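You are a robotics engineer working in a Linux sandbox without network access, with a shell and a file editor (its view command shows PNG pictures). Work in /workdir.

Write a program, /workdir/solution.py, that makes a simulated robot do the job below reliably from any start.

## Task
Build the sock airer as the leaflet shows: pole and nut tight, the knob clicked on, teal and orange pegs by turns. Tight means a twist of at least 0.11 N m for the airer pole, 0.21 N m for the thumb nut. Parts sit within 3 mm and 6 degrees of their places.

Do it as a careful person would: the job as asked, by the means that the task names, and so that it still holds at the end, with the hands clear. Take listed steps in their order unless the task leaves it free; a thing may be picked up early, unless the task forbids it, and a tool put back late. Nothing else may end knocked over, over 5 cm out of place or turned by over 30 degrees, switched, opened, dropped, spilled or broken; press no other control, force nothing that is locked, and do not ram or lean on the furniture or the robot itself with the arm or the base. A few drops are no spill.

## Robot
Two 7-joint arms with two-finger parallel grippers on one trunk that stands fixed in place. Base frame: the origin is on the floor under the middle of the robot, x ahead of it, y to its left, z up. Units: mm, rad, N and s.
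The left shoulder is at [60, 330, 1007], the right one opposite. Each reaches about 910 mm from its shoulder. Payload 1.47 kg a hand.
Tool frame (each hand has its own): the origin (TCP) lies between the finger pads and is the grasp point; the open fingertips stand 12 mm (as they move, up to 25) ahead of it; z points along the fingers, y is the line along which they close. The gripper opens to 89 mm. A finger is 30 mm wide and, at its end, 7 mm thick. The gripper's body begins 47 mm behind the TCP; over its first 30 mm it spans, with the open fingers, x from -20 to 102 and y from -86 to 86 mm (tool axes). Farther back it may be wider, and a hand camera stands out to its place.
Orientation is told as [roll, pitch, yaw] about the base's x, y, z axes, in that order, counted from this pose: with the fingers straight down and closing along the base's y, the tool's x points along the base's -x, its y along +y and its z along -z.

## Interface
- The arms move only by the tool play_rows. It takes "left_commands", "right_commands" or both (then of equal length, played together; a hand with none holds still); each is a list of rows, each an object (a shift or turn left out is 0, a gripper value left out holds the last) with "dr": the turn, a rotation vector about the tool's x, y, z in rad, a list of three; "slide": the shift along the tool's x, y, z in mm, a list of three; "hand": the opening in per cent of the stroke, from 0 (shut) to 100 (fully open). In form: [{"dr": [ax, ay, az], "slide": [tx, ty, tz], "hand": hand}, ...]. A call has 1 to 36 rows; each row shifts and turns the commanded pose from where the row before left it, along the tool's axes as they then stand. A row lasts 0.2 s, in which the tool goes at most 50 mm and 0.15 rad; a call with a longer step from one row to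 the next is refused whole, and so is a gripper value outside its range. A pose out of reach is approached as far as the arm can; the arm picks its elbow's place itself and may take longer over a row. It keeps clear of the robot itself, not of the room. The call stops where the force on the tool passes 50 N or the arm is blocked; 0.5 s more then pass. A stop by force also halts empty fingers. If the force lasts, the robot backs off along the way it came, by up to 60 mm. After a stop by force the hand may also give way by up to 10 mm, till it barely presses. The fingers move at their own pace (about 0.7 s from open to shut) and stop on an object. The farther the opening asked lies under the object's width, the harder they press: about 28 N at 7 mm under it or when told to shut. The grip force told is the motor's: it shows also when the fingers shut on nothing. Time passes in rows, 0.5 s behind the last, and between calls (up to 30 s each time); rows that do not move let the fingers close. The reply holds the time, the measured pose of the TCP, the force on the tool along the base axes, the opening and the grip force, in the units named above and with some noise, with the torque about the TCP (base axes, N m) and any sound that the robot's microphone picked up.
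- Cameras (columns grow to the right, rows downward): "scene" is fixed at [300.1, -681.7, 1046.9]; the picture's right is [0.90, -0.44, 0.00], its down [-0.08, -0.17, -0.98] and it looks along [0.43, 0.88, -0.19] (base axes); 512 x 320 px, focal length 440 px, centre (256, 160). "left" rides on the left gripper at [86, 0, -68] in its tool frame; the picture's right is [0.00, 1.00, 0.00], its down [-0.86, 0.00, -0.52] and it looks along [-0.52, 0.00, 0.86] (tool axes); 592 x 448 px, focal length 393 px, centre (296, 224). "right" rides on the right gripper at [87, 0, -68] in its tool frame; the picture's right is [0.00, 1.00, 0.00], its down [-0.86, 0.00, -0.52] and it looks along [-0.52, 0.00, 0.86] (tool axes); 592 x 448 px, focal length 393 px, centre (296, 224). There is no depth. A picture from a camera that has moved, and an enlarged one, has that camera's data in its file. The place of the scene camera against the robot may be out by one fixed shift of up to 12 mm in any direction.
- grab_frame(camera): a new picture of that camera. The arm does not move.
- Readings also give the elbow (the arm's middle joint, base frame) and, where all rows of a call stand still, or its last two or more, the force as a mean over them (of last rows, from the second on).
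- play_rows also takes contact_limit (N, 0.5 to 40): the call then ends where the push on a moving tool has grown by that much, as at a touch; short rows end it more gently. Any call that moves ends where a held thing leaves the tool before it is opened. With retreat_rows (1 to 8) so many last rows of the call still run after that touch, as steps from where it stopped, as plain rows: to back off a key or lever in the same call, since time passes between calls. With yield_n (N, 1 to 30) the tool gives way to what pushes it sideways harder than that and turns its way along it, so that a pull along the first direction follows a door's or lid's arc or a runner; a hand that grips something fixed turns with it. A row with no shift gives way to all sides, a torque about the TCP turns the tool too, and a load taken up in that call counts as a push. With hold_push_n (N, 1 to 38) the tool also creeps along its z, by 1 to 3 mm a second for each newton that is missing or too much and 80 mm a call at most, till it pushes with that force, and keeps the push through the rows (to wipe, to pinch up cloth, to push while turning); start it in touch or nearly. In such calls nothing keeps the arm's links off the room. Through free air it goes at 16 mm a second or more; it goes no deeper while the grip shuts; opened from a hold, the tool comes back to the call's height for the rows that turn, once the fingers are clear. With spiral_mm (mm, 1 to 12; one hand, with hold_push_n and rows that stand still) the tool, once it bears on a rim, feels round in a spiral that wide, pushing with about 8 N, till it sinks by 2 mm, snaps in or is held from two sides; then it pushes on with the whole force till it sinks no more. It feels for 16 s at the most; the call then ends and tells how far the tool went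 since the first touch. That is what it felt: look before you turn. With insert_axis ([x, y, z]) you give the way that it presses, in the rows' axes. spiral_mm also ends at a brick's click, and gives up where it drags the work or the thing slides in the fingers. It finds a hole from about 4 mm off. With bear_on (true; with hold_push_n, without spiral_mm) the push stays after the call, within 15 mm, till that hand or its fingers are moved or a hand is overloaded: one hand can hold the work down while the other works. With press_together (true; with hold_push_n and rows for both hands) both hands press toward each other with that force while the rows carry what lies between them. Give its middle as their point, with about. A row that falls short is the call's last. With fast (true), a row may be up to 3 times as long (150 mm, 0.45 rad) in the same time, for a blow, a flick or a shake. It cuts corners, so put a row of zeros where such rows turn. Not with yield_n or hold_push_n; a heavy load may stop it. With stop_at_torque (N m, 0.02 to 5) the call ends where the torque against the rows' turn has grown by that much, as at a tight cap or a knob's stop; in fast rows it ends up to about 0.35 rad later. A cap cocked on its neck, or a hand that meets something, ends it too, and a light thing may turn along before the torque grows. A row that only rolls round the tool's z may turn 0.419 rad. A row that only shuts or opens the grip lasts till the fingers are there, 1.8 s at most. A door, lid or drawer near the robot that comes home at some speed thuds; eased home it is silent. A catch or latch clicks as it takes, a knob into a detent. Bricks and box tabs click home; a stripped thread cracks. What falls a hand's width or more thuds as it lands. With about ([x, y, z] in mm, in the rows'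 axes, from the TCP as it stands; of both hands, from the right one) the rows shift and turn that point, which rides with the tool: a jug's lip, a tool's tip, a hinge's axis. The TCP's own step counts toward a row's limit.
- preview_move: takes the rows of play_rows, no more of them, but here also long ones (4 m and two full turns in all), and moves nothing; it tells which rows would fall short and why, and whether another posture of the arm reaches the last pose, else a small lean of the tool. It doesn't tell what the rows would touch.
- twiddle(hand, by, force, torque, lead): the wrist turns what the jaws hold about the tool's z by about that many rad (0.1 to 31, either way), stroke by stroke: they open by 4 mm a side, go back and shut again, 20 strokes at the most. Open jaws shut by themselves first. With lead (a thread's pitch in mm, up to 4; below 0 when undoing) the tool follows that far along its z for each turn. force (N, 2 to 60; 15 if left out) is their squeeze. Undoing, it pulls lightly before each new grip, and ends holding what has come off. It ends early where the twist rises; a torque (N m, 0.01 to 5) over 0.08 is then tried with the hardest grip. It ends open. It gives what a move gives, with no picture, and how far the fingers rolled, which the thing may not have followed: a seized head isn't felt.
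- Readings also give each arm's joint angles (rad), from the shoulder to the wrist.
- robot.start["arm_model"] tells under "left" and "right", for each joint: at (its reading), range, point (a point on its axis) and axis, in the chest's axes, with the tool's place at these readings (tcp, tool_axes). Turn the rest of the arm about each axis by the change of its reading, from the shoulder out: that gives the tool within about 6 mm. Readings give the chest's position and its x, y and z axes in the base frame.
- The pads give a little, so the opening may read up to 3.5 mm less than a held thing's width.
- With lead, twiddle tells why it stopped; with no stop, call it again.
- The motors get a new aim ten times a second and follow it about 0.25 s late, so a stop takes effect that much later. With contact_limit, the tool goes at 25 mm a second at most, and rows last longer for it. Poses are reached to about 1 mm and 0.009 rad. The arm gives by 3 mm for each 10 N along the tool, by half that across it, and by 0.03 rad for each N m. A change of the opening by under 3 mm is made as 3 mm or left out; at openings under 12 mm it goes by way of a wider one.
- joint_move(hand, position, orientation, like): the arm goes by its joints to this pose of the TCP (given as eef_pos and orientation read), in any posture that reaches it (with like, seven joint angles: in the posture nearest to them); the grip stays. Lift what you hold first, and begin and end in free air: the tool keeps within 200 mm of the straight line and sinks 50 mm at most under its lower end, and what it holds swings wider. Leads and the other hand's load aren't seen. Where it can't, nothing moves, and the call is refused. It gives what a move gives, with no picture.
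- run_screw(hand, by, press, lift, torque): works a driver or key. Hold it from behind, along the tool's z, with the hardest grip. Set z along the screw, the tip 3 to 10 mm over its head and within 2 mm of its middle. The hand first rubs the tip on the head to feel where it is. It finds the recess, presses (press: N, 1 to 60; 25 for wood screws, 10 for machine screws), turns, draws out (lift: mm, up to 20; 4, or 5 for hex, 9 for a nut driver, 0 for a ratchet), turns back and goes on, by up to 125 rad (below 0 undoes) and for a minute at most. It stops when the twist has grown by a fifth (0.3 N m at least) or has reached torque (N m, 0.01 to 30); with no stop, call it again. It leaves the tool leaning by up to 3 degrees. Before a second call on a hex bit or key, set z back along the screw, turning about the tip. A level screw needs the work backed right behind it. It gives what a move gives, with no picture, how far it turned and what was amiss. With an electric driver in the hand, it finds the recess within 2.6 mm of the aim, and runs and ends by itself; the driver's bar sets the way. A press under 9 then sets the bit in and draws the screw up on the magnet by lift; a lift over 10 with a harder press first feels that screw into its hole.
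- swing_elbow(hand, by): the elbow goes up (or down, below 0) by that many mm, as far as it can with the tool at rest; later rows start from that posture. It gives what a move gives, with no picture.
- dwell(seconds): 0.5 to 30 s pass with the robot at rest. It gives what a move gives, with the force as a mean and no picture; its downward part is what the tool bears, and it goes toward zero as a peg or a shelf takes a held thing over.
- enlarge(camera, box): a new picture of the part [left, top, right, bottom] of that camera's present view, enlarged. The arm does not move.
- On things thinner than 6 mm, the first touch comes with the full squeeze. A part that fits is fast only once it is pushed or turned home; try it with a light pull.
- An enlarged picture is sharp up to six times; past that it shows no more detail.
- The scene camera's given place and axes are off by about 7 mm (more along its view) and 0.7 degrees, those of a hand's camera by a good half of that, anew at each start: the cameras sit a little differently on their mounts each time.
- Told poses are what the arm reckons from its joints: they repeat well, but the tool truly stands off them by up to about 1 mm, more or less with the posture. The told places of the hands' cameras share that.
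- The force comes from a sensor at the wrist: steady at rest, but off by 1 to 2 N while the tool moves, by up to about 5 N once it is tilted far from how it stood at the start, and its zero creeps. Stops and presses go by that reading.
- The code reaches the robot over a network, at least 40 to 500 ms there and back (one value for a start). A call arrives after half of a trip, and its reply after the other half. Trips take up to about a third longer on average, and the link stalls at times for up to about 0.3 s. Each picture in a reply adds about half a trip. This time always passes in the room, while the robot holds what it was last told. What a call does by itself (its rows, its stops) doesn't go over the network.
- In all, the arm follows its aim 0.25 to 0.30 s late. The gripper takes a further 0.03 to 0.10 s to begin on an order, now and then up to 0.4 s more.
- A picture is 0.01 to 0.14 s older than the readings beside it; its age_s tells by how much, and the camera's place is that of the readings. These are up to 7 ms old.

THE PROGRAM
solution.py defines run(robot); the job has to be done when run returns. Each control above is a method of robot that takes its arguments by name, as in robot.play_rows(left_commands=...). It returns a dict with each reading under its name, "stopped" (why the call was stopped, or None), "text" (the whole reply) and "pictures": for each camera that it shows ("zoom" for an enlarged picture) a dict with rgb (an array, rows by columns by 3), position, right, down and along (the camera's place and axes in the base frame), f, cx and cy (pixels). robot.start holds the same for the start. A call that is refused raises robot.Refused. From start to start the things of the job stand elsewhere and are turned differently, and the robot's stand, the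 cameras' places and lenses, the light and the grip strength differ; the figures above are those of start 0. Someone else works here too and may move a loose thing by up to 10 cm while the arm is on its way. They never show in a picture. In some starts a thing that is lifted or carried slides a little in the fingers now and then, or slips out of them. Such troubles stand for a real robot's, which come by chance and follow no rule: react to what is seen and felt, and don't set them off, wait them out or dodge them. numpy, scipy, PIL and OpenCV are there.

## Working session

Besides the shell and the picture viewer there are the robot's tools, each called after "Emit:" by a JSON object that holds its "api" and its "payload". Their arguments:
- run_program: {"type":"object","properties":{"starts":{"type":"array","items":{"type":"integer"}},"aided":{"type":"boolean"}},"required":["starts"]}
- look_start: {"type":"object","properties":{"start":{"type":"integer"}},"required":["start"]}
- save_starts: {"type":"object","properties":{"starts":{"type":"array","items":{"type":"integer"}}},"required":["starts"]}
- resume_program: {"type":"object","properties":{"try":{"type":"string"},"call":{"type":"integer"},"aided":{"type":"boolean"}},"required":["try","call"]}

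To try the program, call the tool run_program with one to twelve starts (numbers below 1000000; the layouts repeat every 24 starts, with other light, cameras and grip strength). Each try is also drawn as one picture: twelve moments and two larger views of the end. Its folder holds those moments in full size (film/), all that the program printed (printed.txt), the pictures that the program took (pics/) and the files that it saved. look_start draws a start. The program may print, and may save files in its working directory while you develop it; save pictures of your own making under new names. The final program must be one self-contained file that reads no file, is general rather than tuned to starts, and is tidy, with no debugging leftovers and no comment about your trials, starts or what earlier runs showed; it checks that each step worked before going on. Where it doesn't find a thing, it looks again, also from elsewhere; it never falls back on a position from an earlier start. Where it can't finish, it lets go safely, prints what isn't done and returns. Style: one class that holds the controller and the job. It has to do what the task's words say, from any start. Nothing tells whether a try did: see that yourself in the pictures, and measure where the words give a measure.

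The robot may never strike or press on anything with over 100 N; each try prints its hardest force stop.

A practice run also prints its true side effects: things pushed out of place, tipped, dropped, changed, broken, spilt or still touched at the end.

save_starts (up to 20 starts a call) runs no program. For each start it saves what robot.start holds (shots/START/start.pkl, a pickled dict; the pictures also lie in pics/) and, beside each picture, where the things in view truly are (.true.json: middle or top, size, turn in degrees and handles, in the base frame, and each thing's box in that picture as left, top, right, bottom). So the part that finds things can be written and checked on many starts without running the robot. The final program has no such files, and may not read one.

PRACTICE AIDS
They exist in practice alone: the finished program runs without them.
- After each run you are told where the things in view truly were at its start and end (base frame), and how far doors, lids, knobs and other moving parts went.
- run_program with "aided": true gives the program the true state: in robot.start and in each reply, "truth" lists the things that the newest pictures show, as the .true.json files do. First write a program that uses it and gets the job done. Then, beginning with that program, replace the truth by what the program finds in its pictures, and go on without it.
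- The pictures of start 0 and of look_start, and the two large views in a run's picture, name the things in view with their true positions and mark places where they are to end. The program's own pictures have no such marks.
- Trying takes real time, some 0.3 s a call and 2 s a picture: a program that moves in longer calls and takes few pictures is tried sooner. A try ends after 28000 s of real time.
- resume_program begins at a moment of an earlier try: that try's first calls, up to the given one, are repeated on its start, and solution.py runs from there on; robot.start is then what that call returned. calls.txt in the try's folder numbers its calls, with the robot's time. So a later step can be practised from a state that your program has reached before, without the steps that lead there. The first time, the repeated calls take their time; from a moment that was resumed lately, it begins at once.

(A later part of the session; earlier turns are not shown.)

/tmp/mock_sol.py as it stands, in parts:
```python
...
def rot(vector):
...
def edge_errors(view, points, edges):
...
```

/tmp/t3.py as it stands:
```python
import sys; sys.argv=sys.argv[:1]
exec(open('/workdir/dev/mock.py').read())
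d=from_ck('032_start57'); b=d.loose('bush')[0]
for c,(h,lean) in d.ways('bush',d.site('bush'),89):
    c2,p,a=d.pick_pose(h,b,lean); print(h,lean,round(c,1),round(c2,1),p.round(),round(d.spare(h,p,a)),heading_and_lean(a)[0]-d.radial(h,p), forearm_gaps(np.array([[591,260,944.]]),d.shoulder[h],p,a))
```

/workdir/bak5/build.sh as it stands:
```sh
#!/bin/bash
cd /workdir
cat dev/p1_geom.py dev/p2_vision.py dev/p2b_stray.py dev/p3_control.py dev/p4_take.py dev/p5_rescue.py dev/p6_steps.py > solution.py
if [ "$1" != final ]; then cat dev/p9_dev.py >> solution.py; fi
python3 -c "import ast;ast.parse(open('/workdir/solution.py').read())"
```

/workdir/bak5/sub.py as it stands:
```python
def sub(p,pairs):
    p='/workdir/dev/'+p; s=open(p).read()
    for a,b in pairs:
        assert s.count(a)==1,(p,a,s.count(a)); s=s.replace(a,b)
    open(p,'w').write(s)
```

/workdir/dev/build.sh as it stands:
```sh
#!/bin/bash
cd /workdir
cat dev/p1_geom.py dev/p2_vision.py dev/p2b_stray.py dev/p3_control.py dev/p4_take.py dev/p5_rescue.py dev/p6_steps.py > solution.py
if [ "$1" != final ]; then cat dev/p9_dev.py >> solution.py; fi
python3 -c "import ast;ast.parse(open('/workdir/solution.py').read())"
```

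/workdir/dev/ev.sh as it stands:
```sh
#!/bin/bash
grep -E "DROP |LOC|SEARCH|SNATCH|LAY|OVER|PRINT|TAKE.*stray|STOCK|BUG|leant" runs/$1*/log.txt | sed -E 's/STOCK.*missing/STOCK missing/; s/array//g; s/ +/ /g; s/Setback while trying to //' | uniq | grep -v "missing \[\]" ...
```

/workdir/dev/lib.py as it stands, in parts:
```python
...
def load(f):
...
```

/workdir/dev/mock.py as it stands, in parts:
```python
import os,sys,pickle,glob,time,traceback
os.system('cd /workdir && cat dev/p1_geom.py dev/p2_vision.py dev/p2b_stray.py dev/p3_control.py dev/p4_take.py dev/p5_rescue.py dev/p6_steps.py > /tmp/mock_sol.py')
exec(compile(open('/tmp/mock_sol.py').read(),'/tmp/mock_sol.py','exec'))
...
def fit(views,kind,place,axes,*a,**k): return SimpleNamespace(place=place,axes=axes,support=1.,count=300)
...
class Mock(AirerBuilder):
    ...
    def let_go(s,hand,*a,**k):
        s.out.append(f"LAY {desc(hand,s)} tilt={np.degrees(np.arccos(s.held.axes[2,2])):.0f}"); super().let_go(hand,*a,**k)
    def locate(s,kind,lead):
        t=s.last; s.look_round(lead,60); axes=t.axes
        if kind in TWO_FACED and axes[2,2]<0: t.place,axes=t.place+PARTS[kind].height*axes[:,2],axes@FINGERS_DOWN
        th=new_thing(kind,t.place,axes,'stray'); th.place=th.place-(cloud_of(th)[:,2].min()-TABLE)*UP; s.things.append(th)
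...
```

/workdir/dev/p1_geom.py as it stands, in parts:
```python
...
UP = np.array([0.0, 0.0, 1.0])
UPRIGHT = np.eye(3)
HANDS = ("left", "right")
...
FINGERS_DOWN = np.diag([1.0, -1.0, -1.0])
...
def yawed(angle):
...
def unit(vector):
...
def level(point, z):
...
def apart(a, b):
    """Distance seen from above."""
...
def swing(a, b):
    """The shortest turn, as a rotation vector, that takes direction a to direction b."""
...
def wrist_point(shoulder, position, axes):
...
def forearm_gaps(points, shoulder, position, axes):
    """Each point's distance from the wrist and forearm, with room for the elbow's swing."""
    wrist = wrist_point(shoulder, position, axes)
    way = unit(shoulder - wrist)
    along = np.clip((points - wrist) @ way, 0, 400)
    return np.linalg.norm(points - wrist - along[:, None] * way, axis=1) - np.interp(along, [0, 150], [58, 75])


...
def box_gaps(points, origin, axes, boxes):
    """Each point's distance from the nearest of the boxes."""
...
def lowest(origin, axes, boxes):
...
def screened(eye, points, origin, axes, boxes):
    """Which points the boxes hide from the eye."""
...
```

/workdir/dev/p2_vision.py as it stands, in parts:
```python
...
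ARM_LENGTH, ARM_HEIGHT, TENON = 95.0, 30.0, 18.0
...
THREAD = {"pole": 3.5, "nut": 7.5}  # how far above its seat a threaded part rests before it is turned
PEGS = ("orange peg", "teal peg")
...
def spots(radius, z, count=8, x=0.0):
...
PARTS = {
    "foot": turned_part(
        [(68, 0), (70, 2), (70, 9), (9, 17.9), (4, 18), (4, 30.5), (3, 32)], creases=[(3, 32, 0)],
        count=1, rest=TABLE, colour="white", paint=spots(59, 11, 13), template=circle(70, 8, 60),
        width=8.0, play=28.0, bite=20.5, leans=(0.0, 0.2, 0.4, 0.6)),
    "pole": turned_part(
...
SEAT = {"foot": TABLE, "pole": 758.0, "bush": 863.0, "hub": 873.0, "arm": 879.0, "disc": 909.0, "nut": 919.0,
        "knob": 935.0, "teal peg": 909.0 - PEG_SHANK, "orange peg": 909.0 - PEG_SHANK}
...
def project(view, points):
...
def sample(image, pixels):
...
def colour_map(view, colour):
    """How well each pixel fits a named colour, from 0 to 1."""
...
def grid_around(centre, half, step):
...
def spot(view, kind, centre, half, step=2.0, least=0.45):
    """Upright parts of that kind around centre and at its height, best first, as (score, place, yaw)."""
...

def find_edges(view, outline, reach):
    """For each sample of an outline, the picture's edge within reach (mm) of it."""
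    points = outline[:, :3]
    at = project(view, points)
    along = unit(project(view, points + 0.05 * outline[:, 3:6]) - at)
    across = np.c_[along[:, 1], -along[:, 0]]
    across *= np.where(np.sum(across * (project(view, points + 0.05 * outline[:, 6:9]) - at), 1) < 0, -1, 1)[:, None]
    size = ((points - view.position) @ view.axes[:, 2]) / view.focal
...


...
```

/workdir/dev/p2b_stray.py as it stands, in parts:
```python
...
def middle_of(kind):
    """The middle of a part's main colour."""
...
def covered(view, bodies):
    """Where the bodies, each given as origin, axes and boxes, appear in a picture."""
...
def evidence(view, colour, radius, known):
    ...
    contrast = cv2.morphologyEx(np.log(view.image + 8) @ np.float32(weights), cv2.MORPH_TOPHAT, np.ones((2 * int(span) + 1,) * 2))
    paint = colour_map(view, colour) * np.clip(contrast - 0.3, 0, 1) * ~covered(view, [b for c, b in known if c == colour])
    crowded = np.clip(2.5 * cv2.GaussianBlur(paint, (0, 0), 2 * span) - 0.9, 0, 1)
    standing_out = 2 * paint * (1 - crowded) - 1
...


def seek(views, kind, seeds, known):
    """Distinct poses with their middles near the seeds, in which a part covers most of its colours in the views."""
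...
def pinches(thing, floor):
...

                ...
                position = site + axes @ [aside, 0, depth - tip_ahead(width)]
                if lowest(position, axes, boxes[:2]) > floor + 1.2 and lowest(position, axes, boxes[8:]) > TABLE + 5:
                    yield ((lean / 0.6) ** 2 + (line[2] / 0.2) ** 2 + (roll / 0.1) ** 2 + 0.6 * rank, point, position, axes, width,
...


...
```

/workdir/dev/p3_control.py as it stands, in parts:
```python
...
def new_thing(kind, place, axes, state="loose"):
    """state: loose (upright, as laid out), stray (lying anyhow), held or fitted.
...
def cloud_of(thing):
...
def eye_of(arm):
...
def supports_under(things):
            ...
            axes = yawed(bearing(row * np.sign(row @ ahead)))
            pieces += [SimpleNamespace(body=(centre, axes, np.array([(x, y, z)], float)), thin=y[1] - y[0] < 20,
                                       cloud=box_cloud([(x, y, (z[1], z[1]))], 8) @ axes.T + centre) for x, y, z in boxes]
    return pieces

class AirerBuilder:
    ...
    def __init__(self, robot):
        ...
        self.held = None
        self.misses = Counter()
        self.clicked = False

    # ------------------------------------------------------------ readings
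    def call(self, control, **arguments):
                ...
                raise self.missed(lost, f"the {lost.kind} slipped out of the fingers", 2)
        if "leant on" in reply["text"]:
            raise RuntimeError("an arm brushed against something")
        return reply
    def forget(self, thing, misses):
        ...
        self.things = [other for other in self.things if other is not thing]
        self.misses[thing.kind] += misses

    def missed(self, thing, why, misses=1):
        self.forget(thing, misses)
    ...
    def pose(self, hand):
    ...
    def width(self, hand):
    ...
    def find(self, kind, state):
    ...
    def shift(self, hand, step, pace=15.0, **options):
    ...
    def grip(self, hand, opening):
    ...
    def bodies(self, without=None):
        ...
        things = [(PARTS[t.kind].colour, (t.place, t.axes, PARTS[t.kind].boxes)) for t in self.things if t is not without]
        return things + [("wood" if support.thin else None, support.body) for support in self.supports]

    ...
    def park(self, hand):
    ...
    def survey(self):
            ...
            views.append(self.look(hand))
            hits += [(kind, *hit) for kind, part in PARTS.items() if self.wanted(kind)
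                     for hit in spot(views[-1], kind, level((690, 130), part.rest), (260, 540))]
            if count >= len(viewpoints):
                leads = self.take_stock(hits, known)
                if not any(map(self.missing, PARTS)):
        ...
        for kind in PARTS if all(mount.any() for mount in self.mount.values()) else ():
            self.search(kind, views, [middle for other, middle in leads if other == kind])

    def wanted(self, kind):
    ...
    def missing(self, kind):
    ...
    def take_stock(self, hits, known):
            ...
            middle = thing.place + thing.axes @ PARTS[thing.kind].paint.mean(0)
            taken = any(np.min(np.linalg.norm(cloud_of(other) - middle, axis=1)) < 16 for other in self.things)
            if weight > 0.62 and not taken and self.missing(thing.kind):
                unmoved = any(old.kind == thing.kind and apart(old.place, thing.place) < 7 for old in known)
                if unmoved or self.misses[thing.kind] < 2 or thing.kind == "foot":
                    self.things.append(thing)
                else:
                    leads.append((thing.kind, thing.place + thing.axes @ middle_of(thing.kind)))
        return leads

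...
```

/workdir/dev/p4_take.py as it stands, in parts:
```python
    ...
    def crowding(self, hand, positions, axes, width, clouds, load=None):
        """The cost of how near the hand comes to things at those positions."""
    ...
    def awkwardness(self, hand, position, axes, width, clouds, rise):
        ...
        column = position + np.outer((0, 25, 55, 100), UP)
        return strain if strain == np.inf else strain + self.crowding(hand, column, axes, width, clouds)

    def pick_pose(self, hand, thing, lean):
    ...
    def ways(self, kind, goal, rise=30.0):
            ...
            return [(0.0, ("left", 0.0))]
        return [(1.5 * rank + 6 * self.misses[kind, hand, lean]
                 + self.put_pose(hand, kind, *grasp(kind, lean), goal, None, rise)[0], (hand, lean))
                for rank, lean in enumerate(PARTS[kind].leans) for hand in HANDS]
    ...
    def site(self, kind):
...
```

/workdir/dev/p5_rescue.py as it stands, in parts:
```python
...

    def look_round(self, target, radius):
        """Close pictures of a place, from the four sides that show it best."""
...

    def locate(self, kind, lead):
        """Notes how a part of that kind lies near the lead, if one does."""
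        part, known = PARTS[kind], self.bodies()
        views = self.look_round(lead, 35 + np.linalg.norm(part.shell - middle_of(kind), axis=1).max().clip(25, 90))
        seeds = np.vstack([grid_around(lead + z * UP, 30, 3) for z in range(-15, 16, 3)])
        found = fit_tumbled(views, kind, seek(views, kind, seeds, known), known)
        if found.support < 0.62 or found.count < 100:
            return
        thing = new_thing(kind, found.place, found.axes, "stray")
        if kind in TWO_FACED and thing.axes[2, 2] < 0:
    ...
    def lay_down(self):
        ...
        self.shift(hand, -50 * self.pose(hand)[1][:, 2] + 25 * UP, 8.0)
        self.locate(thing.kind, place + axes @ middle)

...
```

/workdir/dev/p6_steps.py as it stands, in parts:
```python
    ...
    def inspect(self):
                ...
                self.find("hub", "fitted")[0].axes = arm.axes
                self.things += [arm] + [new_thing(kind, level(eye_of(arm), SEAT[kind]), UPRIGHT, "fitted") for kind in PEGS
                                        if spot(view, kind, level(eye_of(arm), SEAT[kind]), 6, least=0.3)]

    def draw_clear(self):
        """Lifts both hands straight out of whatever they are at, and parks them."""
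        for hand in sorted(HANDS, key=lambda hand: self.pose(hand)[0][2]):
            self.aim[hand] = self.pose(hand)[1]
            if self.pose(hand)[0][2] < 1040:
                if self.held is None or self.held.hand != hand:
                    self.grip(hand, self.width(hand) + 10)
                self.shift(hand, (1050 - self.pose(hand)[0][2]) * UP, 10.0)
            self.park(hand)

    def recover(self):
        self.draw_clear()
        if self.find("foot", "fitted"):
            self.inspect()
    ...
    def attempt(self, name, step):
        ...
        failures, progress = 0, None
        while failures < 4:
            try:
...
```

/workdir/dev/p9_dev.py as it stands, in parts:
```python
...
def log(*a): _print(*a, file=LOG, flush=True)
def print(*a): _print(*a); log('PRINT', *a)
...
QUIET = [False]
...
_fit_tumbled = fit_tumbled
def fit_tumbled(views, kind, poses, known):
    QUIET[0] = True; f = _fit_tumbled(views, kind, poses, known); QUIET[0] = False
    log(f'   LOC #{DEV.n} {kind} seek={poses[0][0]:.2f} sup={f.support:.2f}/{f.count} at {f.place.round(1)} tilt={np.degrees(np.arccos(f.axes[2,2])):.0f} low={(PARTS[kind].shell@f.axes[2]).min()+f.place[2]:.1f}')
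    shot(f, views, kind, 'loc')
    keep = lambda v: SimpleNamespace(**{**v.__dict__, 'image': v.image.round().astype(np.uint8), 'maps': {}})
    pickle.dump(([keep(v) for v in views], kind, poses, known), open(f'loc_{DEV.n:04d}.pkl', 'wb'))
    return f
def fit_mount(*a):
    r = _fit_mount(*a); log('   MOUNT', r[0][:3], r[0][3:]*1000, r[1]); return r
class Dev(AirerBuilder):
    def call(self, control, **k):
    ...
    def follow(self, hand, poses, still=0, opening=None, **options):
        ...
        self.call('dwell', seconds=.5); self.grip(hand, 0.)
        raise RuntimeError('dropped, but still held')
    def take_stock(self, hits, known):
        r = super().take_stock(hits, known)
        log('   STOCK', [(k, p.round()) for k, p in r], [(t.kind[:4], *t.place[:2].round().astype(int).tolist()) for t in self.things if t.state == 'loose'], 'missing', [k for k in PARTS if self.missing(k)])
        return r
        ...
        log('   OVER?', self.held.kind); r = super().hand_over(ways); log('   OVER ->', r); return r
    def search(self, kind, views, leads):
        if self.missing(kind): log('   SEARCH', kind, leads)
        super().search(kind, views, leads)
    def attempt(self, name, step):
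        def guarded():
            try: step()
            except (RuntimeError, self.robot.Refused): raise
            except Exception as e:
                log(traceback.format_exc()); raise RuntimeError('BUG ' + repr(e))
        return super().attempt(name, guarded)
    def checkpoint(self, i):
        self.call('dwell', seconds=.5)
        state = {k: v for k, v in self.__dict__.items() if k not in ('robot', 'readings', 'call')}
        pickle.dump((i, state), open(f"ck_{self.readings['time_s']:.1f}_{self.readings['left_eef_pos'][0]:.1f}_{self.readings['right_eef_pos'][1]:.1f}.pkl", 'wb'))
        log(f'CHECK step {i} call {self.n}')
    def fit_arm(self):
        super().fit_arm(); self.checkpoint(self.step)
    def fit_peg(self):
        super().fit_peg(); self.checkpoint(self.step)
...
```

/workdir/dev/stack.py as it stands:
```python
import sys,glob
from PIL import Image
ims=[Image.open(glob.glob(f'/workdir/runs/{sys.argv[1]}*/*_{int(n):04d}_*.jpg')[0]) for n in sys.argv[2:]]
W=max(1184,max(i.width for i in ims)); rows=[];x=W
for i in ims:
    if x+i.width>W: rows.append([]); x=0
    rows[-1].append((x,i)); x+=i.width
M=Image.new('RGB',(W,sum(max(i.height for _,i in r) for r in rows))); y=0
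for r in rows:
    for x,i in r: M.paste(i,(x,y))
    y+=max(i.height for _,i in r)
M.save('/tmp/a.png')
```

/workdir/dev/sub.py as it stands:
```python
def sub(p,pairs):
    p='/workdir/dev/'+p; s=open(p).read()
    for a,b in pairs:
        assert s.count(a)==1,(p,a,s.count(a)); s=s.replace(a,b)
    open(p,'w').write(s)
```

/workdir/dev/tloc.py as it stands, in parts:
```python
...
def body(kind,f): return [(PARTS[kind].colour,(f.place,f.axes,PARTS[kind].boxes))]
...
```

```bash
cd /workdir && cat > /tmp/e6.py <<'EOF'
exec(open('/workdir/dev/sub.py').read())
sub('p1_geom.py',[('''    """Each point's distance from the wrist and forearm, with room for the elbow's swing."""
    wrist = wrist_point(shoulder, position, axes)
    way = unit(shoulder - wrist)
    along = np.clip((points - wrist) @ way, 0, 400)
    return np.linalg.norm(points - wrist - along[:, None] * way, axis=1) - np.interp(along, [0, 150], [58, 75])
''','''    """Each point's distance from the wrist and forearm, with the elbow straight ahead of the shoulder or swung out."""
    gaps = []
    for anchor in (shoulder, shoulder + [130, 170 * np.sign(shoulder[1]), 150]):
        wrist = wrist_point(anchor, position, axes)
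        along = np.clip((points - wrist) @ unit(anchor - wrist), 0, 400)
        gaps.append(np.linalg.norm(points - wrist - np.outer(along, unit(anchor - wrist)), axis=1)
                    - np.interp(along, [0, 150], [58, 75]))
    return np.minimum(*gaps)
''')])
sub('p2_vision.py',[('''def find_edges(view''','''def peg_in(view, arm):
    """The kind of peg that covers a fitted arm's eye, if any. In strong light an orange one is as pale as the wood."""
    eye, bar = (project(view, spots(3, z, x=x) @ arm.axes.T + arm.place) for x, z in ((ARM_LENGTH, 24), (60, ARM_HEIGHT)))
    if sample(colour_map(view, "teal"), eye).mean() > 0.4:
        return "teal peg"
    pale = sample(view.image, eye)[:, 0].mean() > 0.8 * sample(view.image, bar)[:, 0].mean()
    return "orange peg" if pale or sample(colour_map(view, "orange"), eye).mean() > 0.3 else None


def find_edges(view''')])
sub('p2b_stray.py',[('''    paint = colour_map(view, colour) * np.clip(contrast - 0.3, 0, 1) * ~covered(view, [b for c, b in known if c == colour])
''','''    alike = [body for other, body in known if other == colour or other == "wood" and colour in ("white", "brass")]
    paint = colour_map(view, colour) * np.clip(contrast - 0.3, 0, 1) * ~covered(view, alike)
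'''),
('''def fit_tumbled(views, kind, poses, known):
    """Fits a part's edges from the best of the poses, also turned over and upright, and gives the best fit."""
    middle = middle_of(kind)
    starts = [(pivot, axes) for _, pivot, axes in poses[:6]]
    if kind != "arm":
        starts += [(poses[0][1], axes @ over) for axes in (poses[0][2], UPRIGHT) for over in (UPRIGHT, FINGERS_DOWN)]
    bodies = [body for _, body in known if apart(body[0], poses[0][1]) < 300]
    fits = [fit(views, kind, pivot - axes @ middle, axes, [2, 2, 3, 0.3 * (kind == "arm"), 0, 0.55 * (kind == "hub")],
                [5, 5, 5, 0.2, 0.2, 0.2 * (kind in ("hub", "arm"))], axes, pivot, bodies, tumbled=True) for pivot, axes in starts]
''','''def fit_tumbled(views, kind, starts, known):
    """Fits a part's edges from each (middle, axes), and from the first also turned over and upright. Gives the best fit."""
    middle, (pivot, axes) = middle_of(kind), starts[0]
    if kind != "arm":
        starts = starts + [(pivot, axes @ FINGERS_DOWN), (pivot, UPRIGHT), (pivot, FINGERS_DOWN)]
    bodies = [body for _, body in known if apart(body[0], pivot) < 300]
    search = [8, 2, 2, 0.3, 0, 0] if kind == "arm" else [3, 3, 8, 0, 0, 0.55 * (kind == "hub")]
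    fits = [fit(views, kind, pivot - axes @ middle, axes, search, [8, 8, 8, 0.2, 0.2, 0.2 * (kind in ("hub", "arm"))],
                axes, pivot, bodies, tumbled=True) for pivot, axes in starts]
'''),
("lowest(position, axes, boxes[:2]) > floor","lowest(position, axes, boxes[:8]) > floor"),
])
sub('p3_control.py',[
('''            pieces += [SimpleNamespace(body=(centre, axes, np.array([(x, y, z)], float)), thin=y[1] - y[0] < 20,
''','''            pieces += [SimpleNamespace(body=(centre, axes, np.array([(x, y, z)], float)), colour="wood" if z[1] >= 0 else None,
'''),
('''[("wood" if support.thin else None, support.body) for support in self.supports]''','''[(support.colour, support.body) for support in self.supports]'''),
("        self.misses = Counter()\n","        self.misses, self.last_seen = Counter(), {}\n"),
("        self.misses[thing.kind] += misses\n","        self.misses[thing.kind] += misses\n        self.last_seen[thing.kind] = thing.place\n"),
('''            hits += [(kind, *hit) for kind, part in PARTS.items() if self.wanted(kind)
                     for hit in spot(views[-1], kind, level((690, 130), part.rest), (260, 540))]
''','''            hits += [(kind, *hit) for kind, part in PARTS.items() if self.wanted(kind)
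                     for hit in spot(views[-1], kind, level((690, 130), part.rest), (260, 540))
                     if not self.behind_airer(views[-1], part.paint @ yawed(hit[2]).T + hit[1])]
'''),
("[middle for other, middle in leads if other == kind])\n",'''[(middle, axes) for other, middle, axes in leads if other == kind])

    def behind_airer(self, view, points):
        hidden = [screened(view.position, points, t.place, t.axes, PARTS[t.kind].boxes) for t in self.things if t.state == "fitted"]
        return np.any(hidden, axis=0).mean() > 0.5
'''),
('''            taken = any(np.min(np.linalg.norm(cloud_of(other) - middle, axis=1)) < 16 for other in self.things)
            if weight > 0.62 and not taken and self.missing(thing.kind):
                unmoved = any(old.kind == thing.kind and apart(old.place, thing.place) < 7 for old in known)
                if unmoved or self.misses[thing.kind] < 2 or thing.kind == "foot":
                    self.things.append(thing)
                else:
                    leads.append((thing.kind, thing.place + thing.axes @ middle_of(thing.kind)))
''','''            under = {other.state for other in self.things if np.min(np.linalg.norm(cloud_of(other) - middle, axis=1)) < 16}
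            if weight > 0.62 and "loose" not in under and self.missing(thing.kind):
                unmoved = any(old.kind == thing.kind and apart(old.place, thing.place) < 7 for old in known)
                if not under and (unmoved or self.misses[thing.kind] < 2 or thing.kind == "foot"):
                    self.things.append(thing)
                else:
                    leads.append((thing.kind, thing.place + thing.axes @ middle_of(thing.kind), thing.axes))
'''),
('''        if "leant on" in reply["text"]:
''','''        if "leant on" in reply["text"] and not self.retreating:
'''),
("        self.clicked = False\n","        self.clicked = self.retreating = False\n"),
])
sub('p4_take.py',[('''        return strain if strain == np.inf else strain + self.crowding(hand, column, axes, width, clouds)
''','''        if strain == np.inf or not clouds:
            return strain
        forearm = forearm_gaps(np.vstack(clouds), self.shoulder[hand], position, axes).min()
        return strain + self.crowding(hand, column, axes, width, clouds) + (max(70 - forearm, 0) / 20) ** 2
'''),
('''        return [(1.5 * rank + 6 * self.misses[kind, hand, lean]
''','''        return [(1.5 * rank + 3 * sum(self.misses[kind, hand, other] for other in PARTS[kind].leans + (lean,))
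''')])
s=open('/workdir/dev/p5_rescue.py').read()
a=s.index("    def search("); b=s.index("    def look_round(")
s=s[:a]+'''    def search(self, kind, views, leads):
        """Looks for a kind's missing parts in any pose: at the leads, then where the views show their colour, nearby first."""
        seeds = [grid_around((700, 100, z), (240, 620), 5) for z in range(745, 800, 7)]
        for foot in self.find("foot", "fitted"):
            seeds += [grid_around(level(foot.place, z), 130, 5) for z in range(802, 950, 7)]
            if kind in self.last_seen and kind not in PEGS + ("arm",) and apart(self.last_seen[kind], foot.place) < 15:
                leads = [(self.site(kind) + middle_of(kind) + THREAD.get(kind, 0.0) * UP, UPRIGHT)] + leads
        seeds = np.vstack(seeds)
        for radius in (130, 130, 130, 250, 250, np.inf, np.inf, np.inf):
            near = seeds[np.linalg.norm((seeds - self.last_seen.get(kind, seeds))[:, :2], axis=1) < radius]
            if self.missing(kind) and len(near):
                score, *lead = (1.0, *leads.pop(0)) if leads else seek(views, kind, near, self.bodies())[0]
                if score > 0.1:
                    self.locate(kind, *lead)
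                    leads = [other for other in leads if apart(other[0], lead[0]) > 25]
                    seeds = seeds[np.linalg.norm(seeds - lead[0], axis=1) > 30]

'''+s[b:]
open('/workdir/dev/p5_rescue.py','w').write(s)
sub('p5_rescue.py',[('''    def locate(self, kind, lead):
        """Notes how a part of that kind lies near the lead, if one does."""
''','''    def locate(self, kind, lead, axes):
        """Notes how a part of that kind lies, if there is one with its middle near the lead; axes is a first guess."""
'''),
('''        found = fit_tumbled(views, kind, seek(views, kind, seeds, known), known)
        if found.support < 0.62 or found.count < 100:
            return
''','''        found = fit_tumbled(views, kind, [pose[1:] for pose in seek(views, kind, seeds, known)[:6]] + [(lead, axes)], known)
        middle = found.place + found.axes @ middle_of(kind)
        if found.support < 0.62 or found.count < 200 or any(box_gaps(middle[None], *s.body)[0] == 0 for s in self.supports):
            return
'''),
("self.locate(thing.kind, place + axes @ middle)","self.locate(thing.kind, place + axes @ middle, axes)"),
])
sub('p6_steps.py',[('''                self.things += [arm] + [new_thing(kind, level(eye_of(arm), SEAT[kind]), UPRIGHT, "fitted") for kind in PEGS
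                                        if spot(view, kind, level(eye_of(arm), SEAT[kind]), 6, least=0.3)]
''','''                peg = peg_in(view, arm) if self.find("knob", "fitted") else None
                self.things += [arm, new_thing(peg, level(eye_of(arm), SEAT[peg]), UPRIGHT, "fitted")] if peg else [arm]
'''),
('''        for hand in sorted(HANDS, key=lambda hand: self.pose(hand)[0][2]):
            self.aim[hand] = self.pose(hand)[1]
            if self.pose(hand)[0][2] < 1040:
                if self.held is None or self.held.hand != hand:
                    self.grip(hand, self.width(hand) + 10)
                self.shift(hand, (1050 - self.pose(hand)[0][2]) * UP, 10.0)
            self.park(hand)
''','''        for hand in sorted(HANDS, key=lambda hand: self.pose(hand)[0][2]):
            self.aim[hand], self.retreating = self.pose(hand)[1], True
            if self.pose(hand)[0][2] < 1040:
                if self.held is None or self.held.hand != hand:
                    self.grip(hand, self.width(hand) + 10)
                elif self.held.kind in THREAD and not self.shift(hand, 15 * UP, 3.0, contact_limit=7.0):
                    self.let_go(hand, self.held.width + 14, "fitted")
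                self.shift(hand, (1050 - self.pose(hand)[0][2]) * UP, 10.0)
            self.retreating = False
            self.park(hand)
'''),
('''"""Lifts both hands straight out of whatever they are at, and parks them."""''','''"""Lifts both hands straight out of whatever they are at, and parks them. A part caught on its thread stays there."""'''),
("while failures < 4:","while failures < 6:"),
])
sub('p9_dev.py',[("def fit_tumbled(views, kind, poses, known):\n    QUIET[0] = True; f = _fit_tumbled(views, kind, poses, known)","def fit_tumbled(views, kind, poses, known):\n    QUIET[0] = True; f = _fit_tumbled(views, kind, poses, known)"),
("seek={poses[0][0]:.2f} ",""),("[(k, p.round()) for k, p in r]","[(k, p.round()) for k, p, _ in r]"),
("log('   SEARCH', kind, leads)","log('   SEARCH', kind, [l[0].round() for l in leads])"),
("        raise RuntimeError('dropped, but still held')\n","        log('DROP but still held'); return self.follow(hand, poses[k+3:] or poses[-1:], still, opening, **options)\n")])
sub('mock.py',[("def locate(s,kind,lead):","def locate(s,kind,lead,axes):")])
EOF
python3 /tmp/e6.py && python3 /tmp/t3.py | cut -c1-60 && cat > dev/tloc2.py <<'EOF'
exec(open('/workdir/dev/lib.py').read())
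import time
for f in sorted(sum((glob.glob(f'/workdir/runs/{a}') for a in sys.argv[1:]),[])):
    views,kind,poses,known=pickle.load(open(f,'rb'))
    for v in views: v.image=v.image.astype(np.float32)
    starts=[p[-2:] for p in poses[:7]]; t=time.process_time()
    g=fit_tumbled(views,kind,starts,known)
    print(f[14:],kind,f'{g.support:.2f}/{g.count}',g.place.round(1),round(np.degrees(np.arccos(g.axes[2,2]))),f'{time.process_time()-t:.0f}s')
EOF
python3 dev/tloc2.py '032_start55/loc_0[47]*.pkl' '032_start54/loc*.pkl' '032_start61/loc_0[14]*.pkl'
```

```text
left 0.75 0.0 6.9 [822.  17. 779.] 17 0.6039231539806389 [57
right 0.75 0.0 4.2 [822.  16. 779.] 26 -0.15102165961944836 
left 0.6 1.5 10.5 [824.  18. 780.] 10 0.4520573625905544 [43
right 0.6 1.5 5.6 [824.  16. 780.] 8 -8.326672684688674e-16 
left 0.9 3.0 4.9 [819.  14. 778.] 14 0.7582784754875453 [78.
right 0.9 3.0 7.7 [823.   9. 778.] 17 0.6067473198923157 [34
left 1.0 4.5 4.1 [816.  13. 777.] 20 0.7605570890866611 [84.
right 1.0 4.5 9.6 [821.   7. 777.] 24 0.6086068231887898 [35
032_start54/loc_0117.pkl pole 0.78/797 [633.4  35.2 749.1] 90 4s
032_start54/loc_0280.pkl arm 0.97/572 [646.3 325.3 744.9] 90 2s
032_start54/loc_0308.pkl arm 0.96/513 [542.1 -42.3 744.6] 89 2s
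032_start55/loc_0426.pkl arm 0.76/513 [712.1  76.1 771. ] 171 2s
032_start55/loc_0442.pkl arm 0.72/436 [710.7  74.9 775.1] 173 2s
032_start55/loc_0469.pkl arm 0.92/557 [ 594.1 -263.7  770. ] 179 2s
032_start55/loc_0714.pkl orange peg 0.92/637 [564.8  -6.5 744.9] 86 3s
032_start55/loc_0757.pkl orange peg 0.11/313 [552.9 148.8 842.7] 147 3s
032_start55/loc_0772.pkl orange peg 0.30/407 [524.4  43.4 830.6] 179 3s
032_start55/loc_0787.pkl orange peg 0.91/640 [564.8  -6.3 744.4] 86 3s
032_start61/loc_0163.pkl bush 0.98/468 [ 829.4 -118.5  747.7] 0 2s
032_start61/loc_0408.pkl arm 0.84/540 [620.7  20.4 744.9] 90 2s
```

```bash
cd /workdir && cat > /tmp/e7.py <<'EOF'
exec(open('/workdir/dev/sub.py').read())
sub('p4_take.py',[('''        forearm = forearm_gaps(np.vstack(clouds), self.shoulder[hand], position, axes).min()
''','''        points = np.vstack(clouds)
        forearm = forearm_gaps(points[points[:, 2] > SEAT["bush"]], self.shoulder[hand], position, axes).min(initial=99)
''')])
EOF
python3 /tmp/e7.py; cat > /tmp/t5.py <<'EOF'
exec(open('/workdir/dev/lib.py').read())
for f in ('032_start55/loc_0442.pkl','032_start55/loc_0426.pkl','032_start61/loc_0408.pkl','032_start54/loc_0117.pkl'):
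    views,kind,poses,known=pickle.load(open('/workdir/runs/'+f,'rb'))
    for v in views: v.image=v.image.astype(np.float32)
    g=fit_tumbled(views,kind,[p[-2:] for p in poses[:7]],known); print(f,round(g.support,2),g.place.round(1),[v.position.round().tolist() for v in views])
    for it in range(2):
        g=fit_tumbled(views,kind,[(g.place+g.axes@middle_of(kind),g.axes@rot([r,0,0])) for r in (0,.3,-.3)],known); print('  again',round(g.support,2),g.place.round(1),g.axes[2].round(2))
    for s in g.seen:
        e=edge_errors(s.view,s.outline[:,:3]@g.axes.T+g.place,s.edges); print('     ',len(s.outline),s.edges.clear.mean().round(2),np.percentile(np.abs(e),[50,90]).round(2))
EOF
python3 /tmp/t5.py
```

```text
032_start55/loc_0442.pkl 0.72 [710.7  74.9 775.1] [[713.0, 123.0, 1056.0], [651.0, -29.0, 1007.0], [525.0, 182.0, 1055.0], [784.0, 1.0, 968.0]]
  again 0.73 [710.7  74.9 775.1] [ 0.12 -0.05 -0.99]
  again 0.73 [710.7  74.9 775.1] [ 0.12 -0.05 -0.99]
      72 0.67 [0.79 1.21]
      155 1.0 [0.17 0.41]
      59 0.54 [0.66 1.03]
      151 0.81 [0.19 0.58]
032_start55/loc_0426.pkl 0.76 [712.1  76.1 771. ] [[671.0, 106.0, 1072.0], [601.0, -51.0, 1019.0], [724.0, 286.0, 1043.0], [740.0, -8.0, 955.0]]
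  again 0.76 [712.1  76.1 771. ] [ 0.14 -0.05 -0.99]
  again 0.76 [712.1  76.1 771. ] [ 0.14 -0.05 -0.99]
      126 0.98 [0.19 0.75]
      132 0.98 [0.11 0.37]
      108 0.99 [0.17 0.52]
      147 0.39 [0.47 1.1 ]
032_start61/loc_0408.pkl 0.84 [620.7  20.4 744.9] [[572.0, -1.0, 1065.0], [457.0, 72.0, 948.0], [454.0, -74.0, 954.0], [641.0, -128.0, 964.0]]
  again 0.82 [620.7  20.3 744.9] [ 0.06 -1.   -0.01]
  again 0.82 [620.7  20.3 744.9] [ 0.06 -1.   -0.01]
      127 1.0 [0.3  0.64]
      109 0.98 [0.2  0.61]
      138 0.92 [0.85 0.95]
      141 1.0 [0.16 0.39]
032_start54/loc_0117.pkl 0.78 [633.4  35.2 749.1] [[581.0, 27.0, 992.0], [464.0, 96.0, 948.0], [470.0, -50.0, 952.0], [652.0, -92.0, 950.0]]
  again 0.77 [633.4  35.2 749.1] [ 0.99  0.15 -0.01]
  again 0.78 [633.4  35.2 749.1] [ 0.99  0.15 -0.01]
      223 0.74 [0.29 0.71]
      166 0.94 [0.1  0.38]
      177 0.85 [0.27 0.65]
      231 0.98 [0.25 1.22]
```

```bash
cd /workdir && cat > dev/opts.py <<'EOF'
STOP=99;RETRY=True;AFTER=''
DROPS={'pole':.2,'bush':.35,'hub':.35,'arm':.9,'disc':.35,'nut':.3,'knob':.3,'teal peg':.8,'orange peg':.8}
EOF
dev/build.sh && export OMP_NUM_THREADS=1 && python3 dev/mock.py 41 43 | grep -v "^  "
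```

```text
41/0 arm [598 602 746] tilt=1 -> ok cpu=0 rows=37
41/1 orange peg [606 -66 745] tilt=87 -> ok cpu=2 rows=194
41/2 teal peg [ 665 -101  766] tilt=21 -> ok cpu=0 rows=52
41/3 orange peg [ 681 -139  744] tilt=1 -> ok cpu=0 rows=53
41/4 teal peg [ 563 -198  745] tilt=87 -> ok cpu=2 rows=176
43/0 pole [625  63 797] tilt=107 -> ok cpu=2 rows=185
43/2 hub [524 282 740] tilt=0 -> ok cpu=1 rows=42
43/3 disc [771 -15 744] tilt=10 -> ok cpu=1 rows=45
43/4 nut [725 -43 755] tilt=175 -> ok cpu=3 rows=628
43/5 knob [525 -74 751] tilt=86 -> ok cpu=1 rows=299
```

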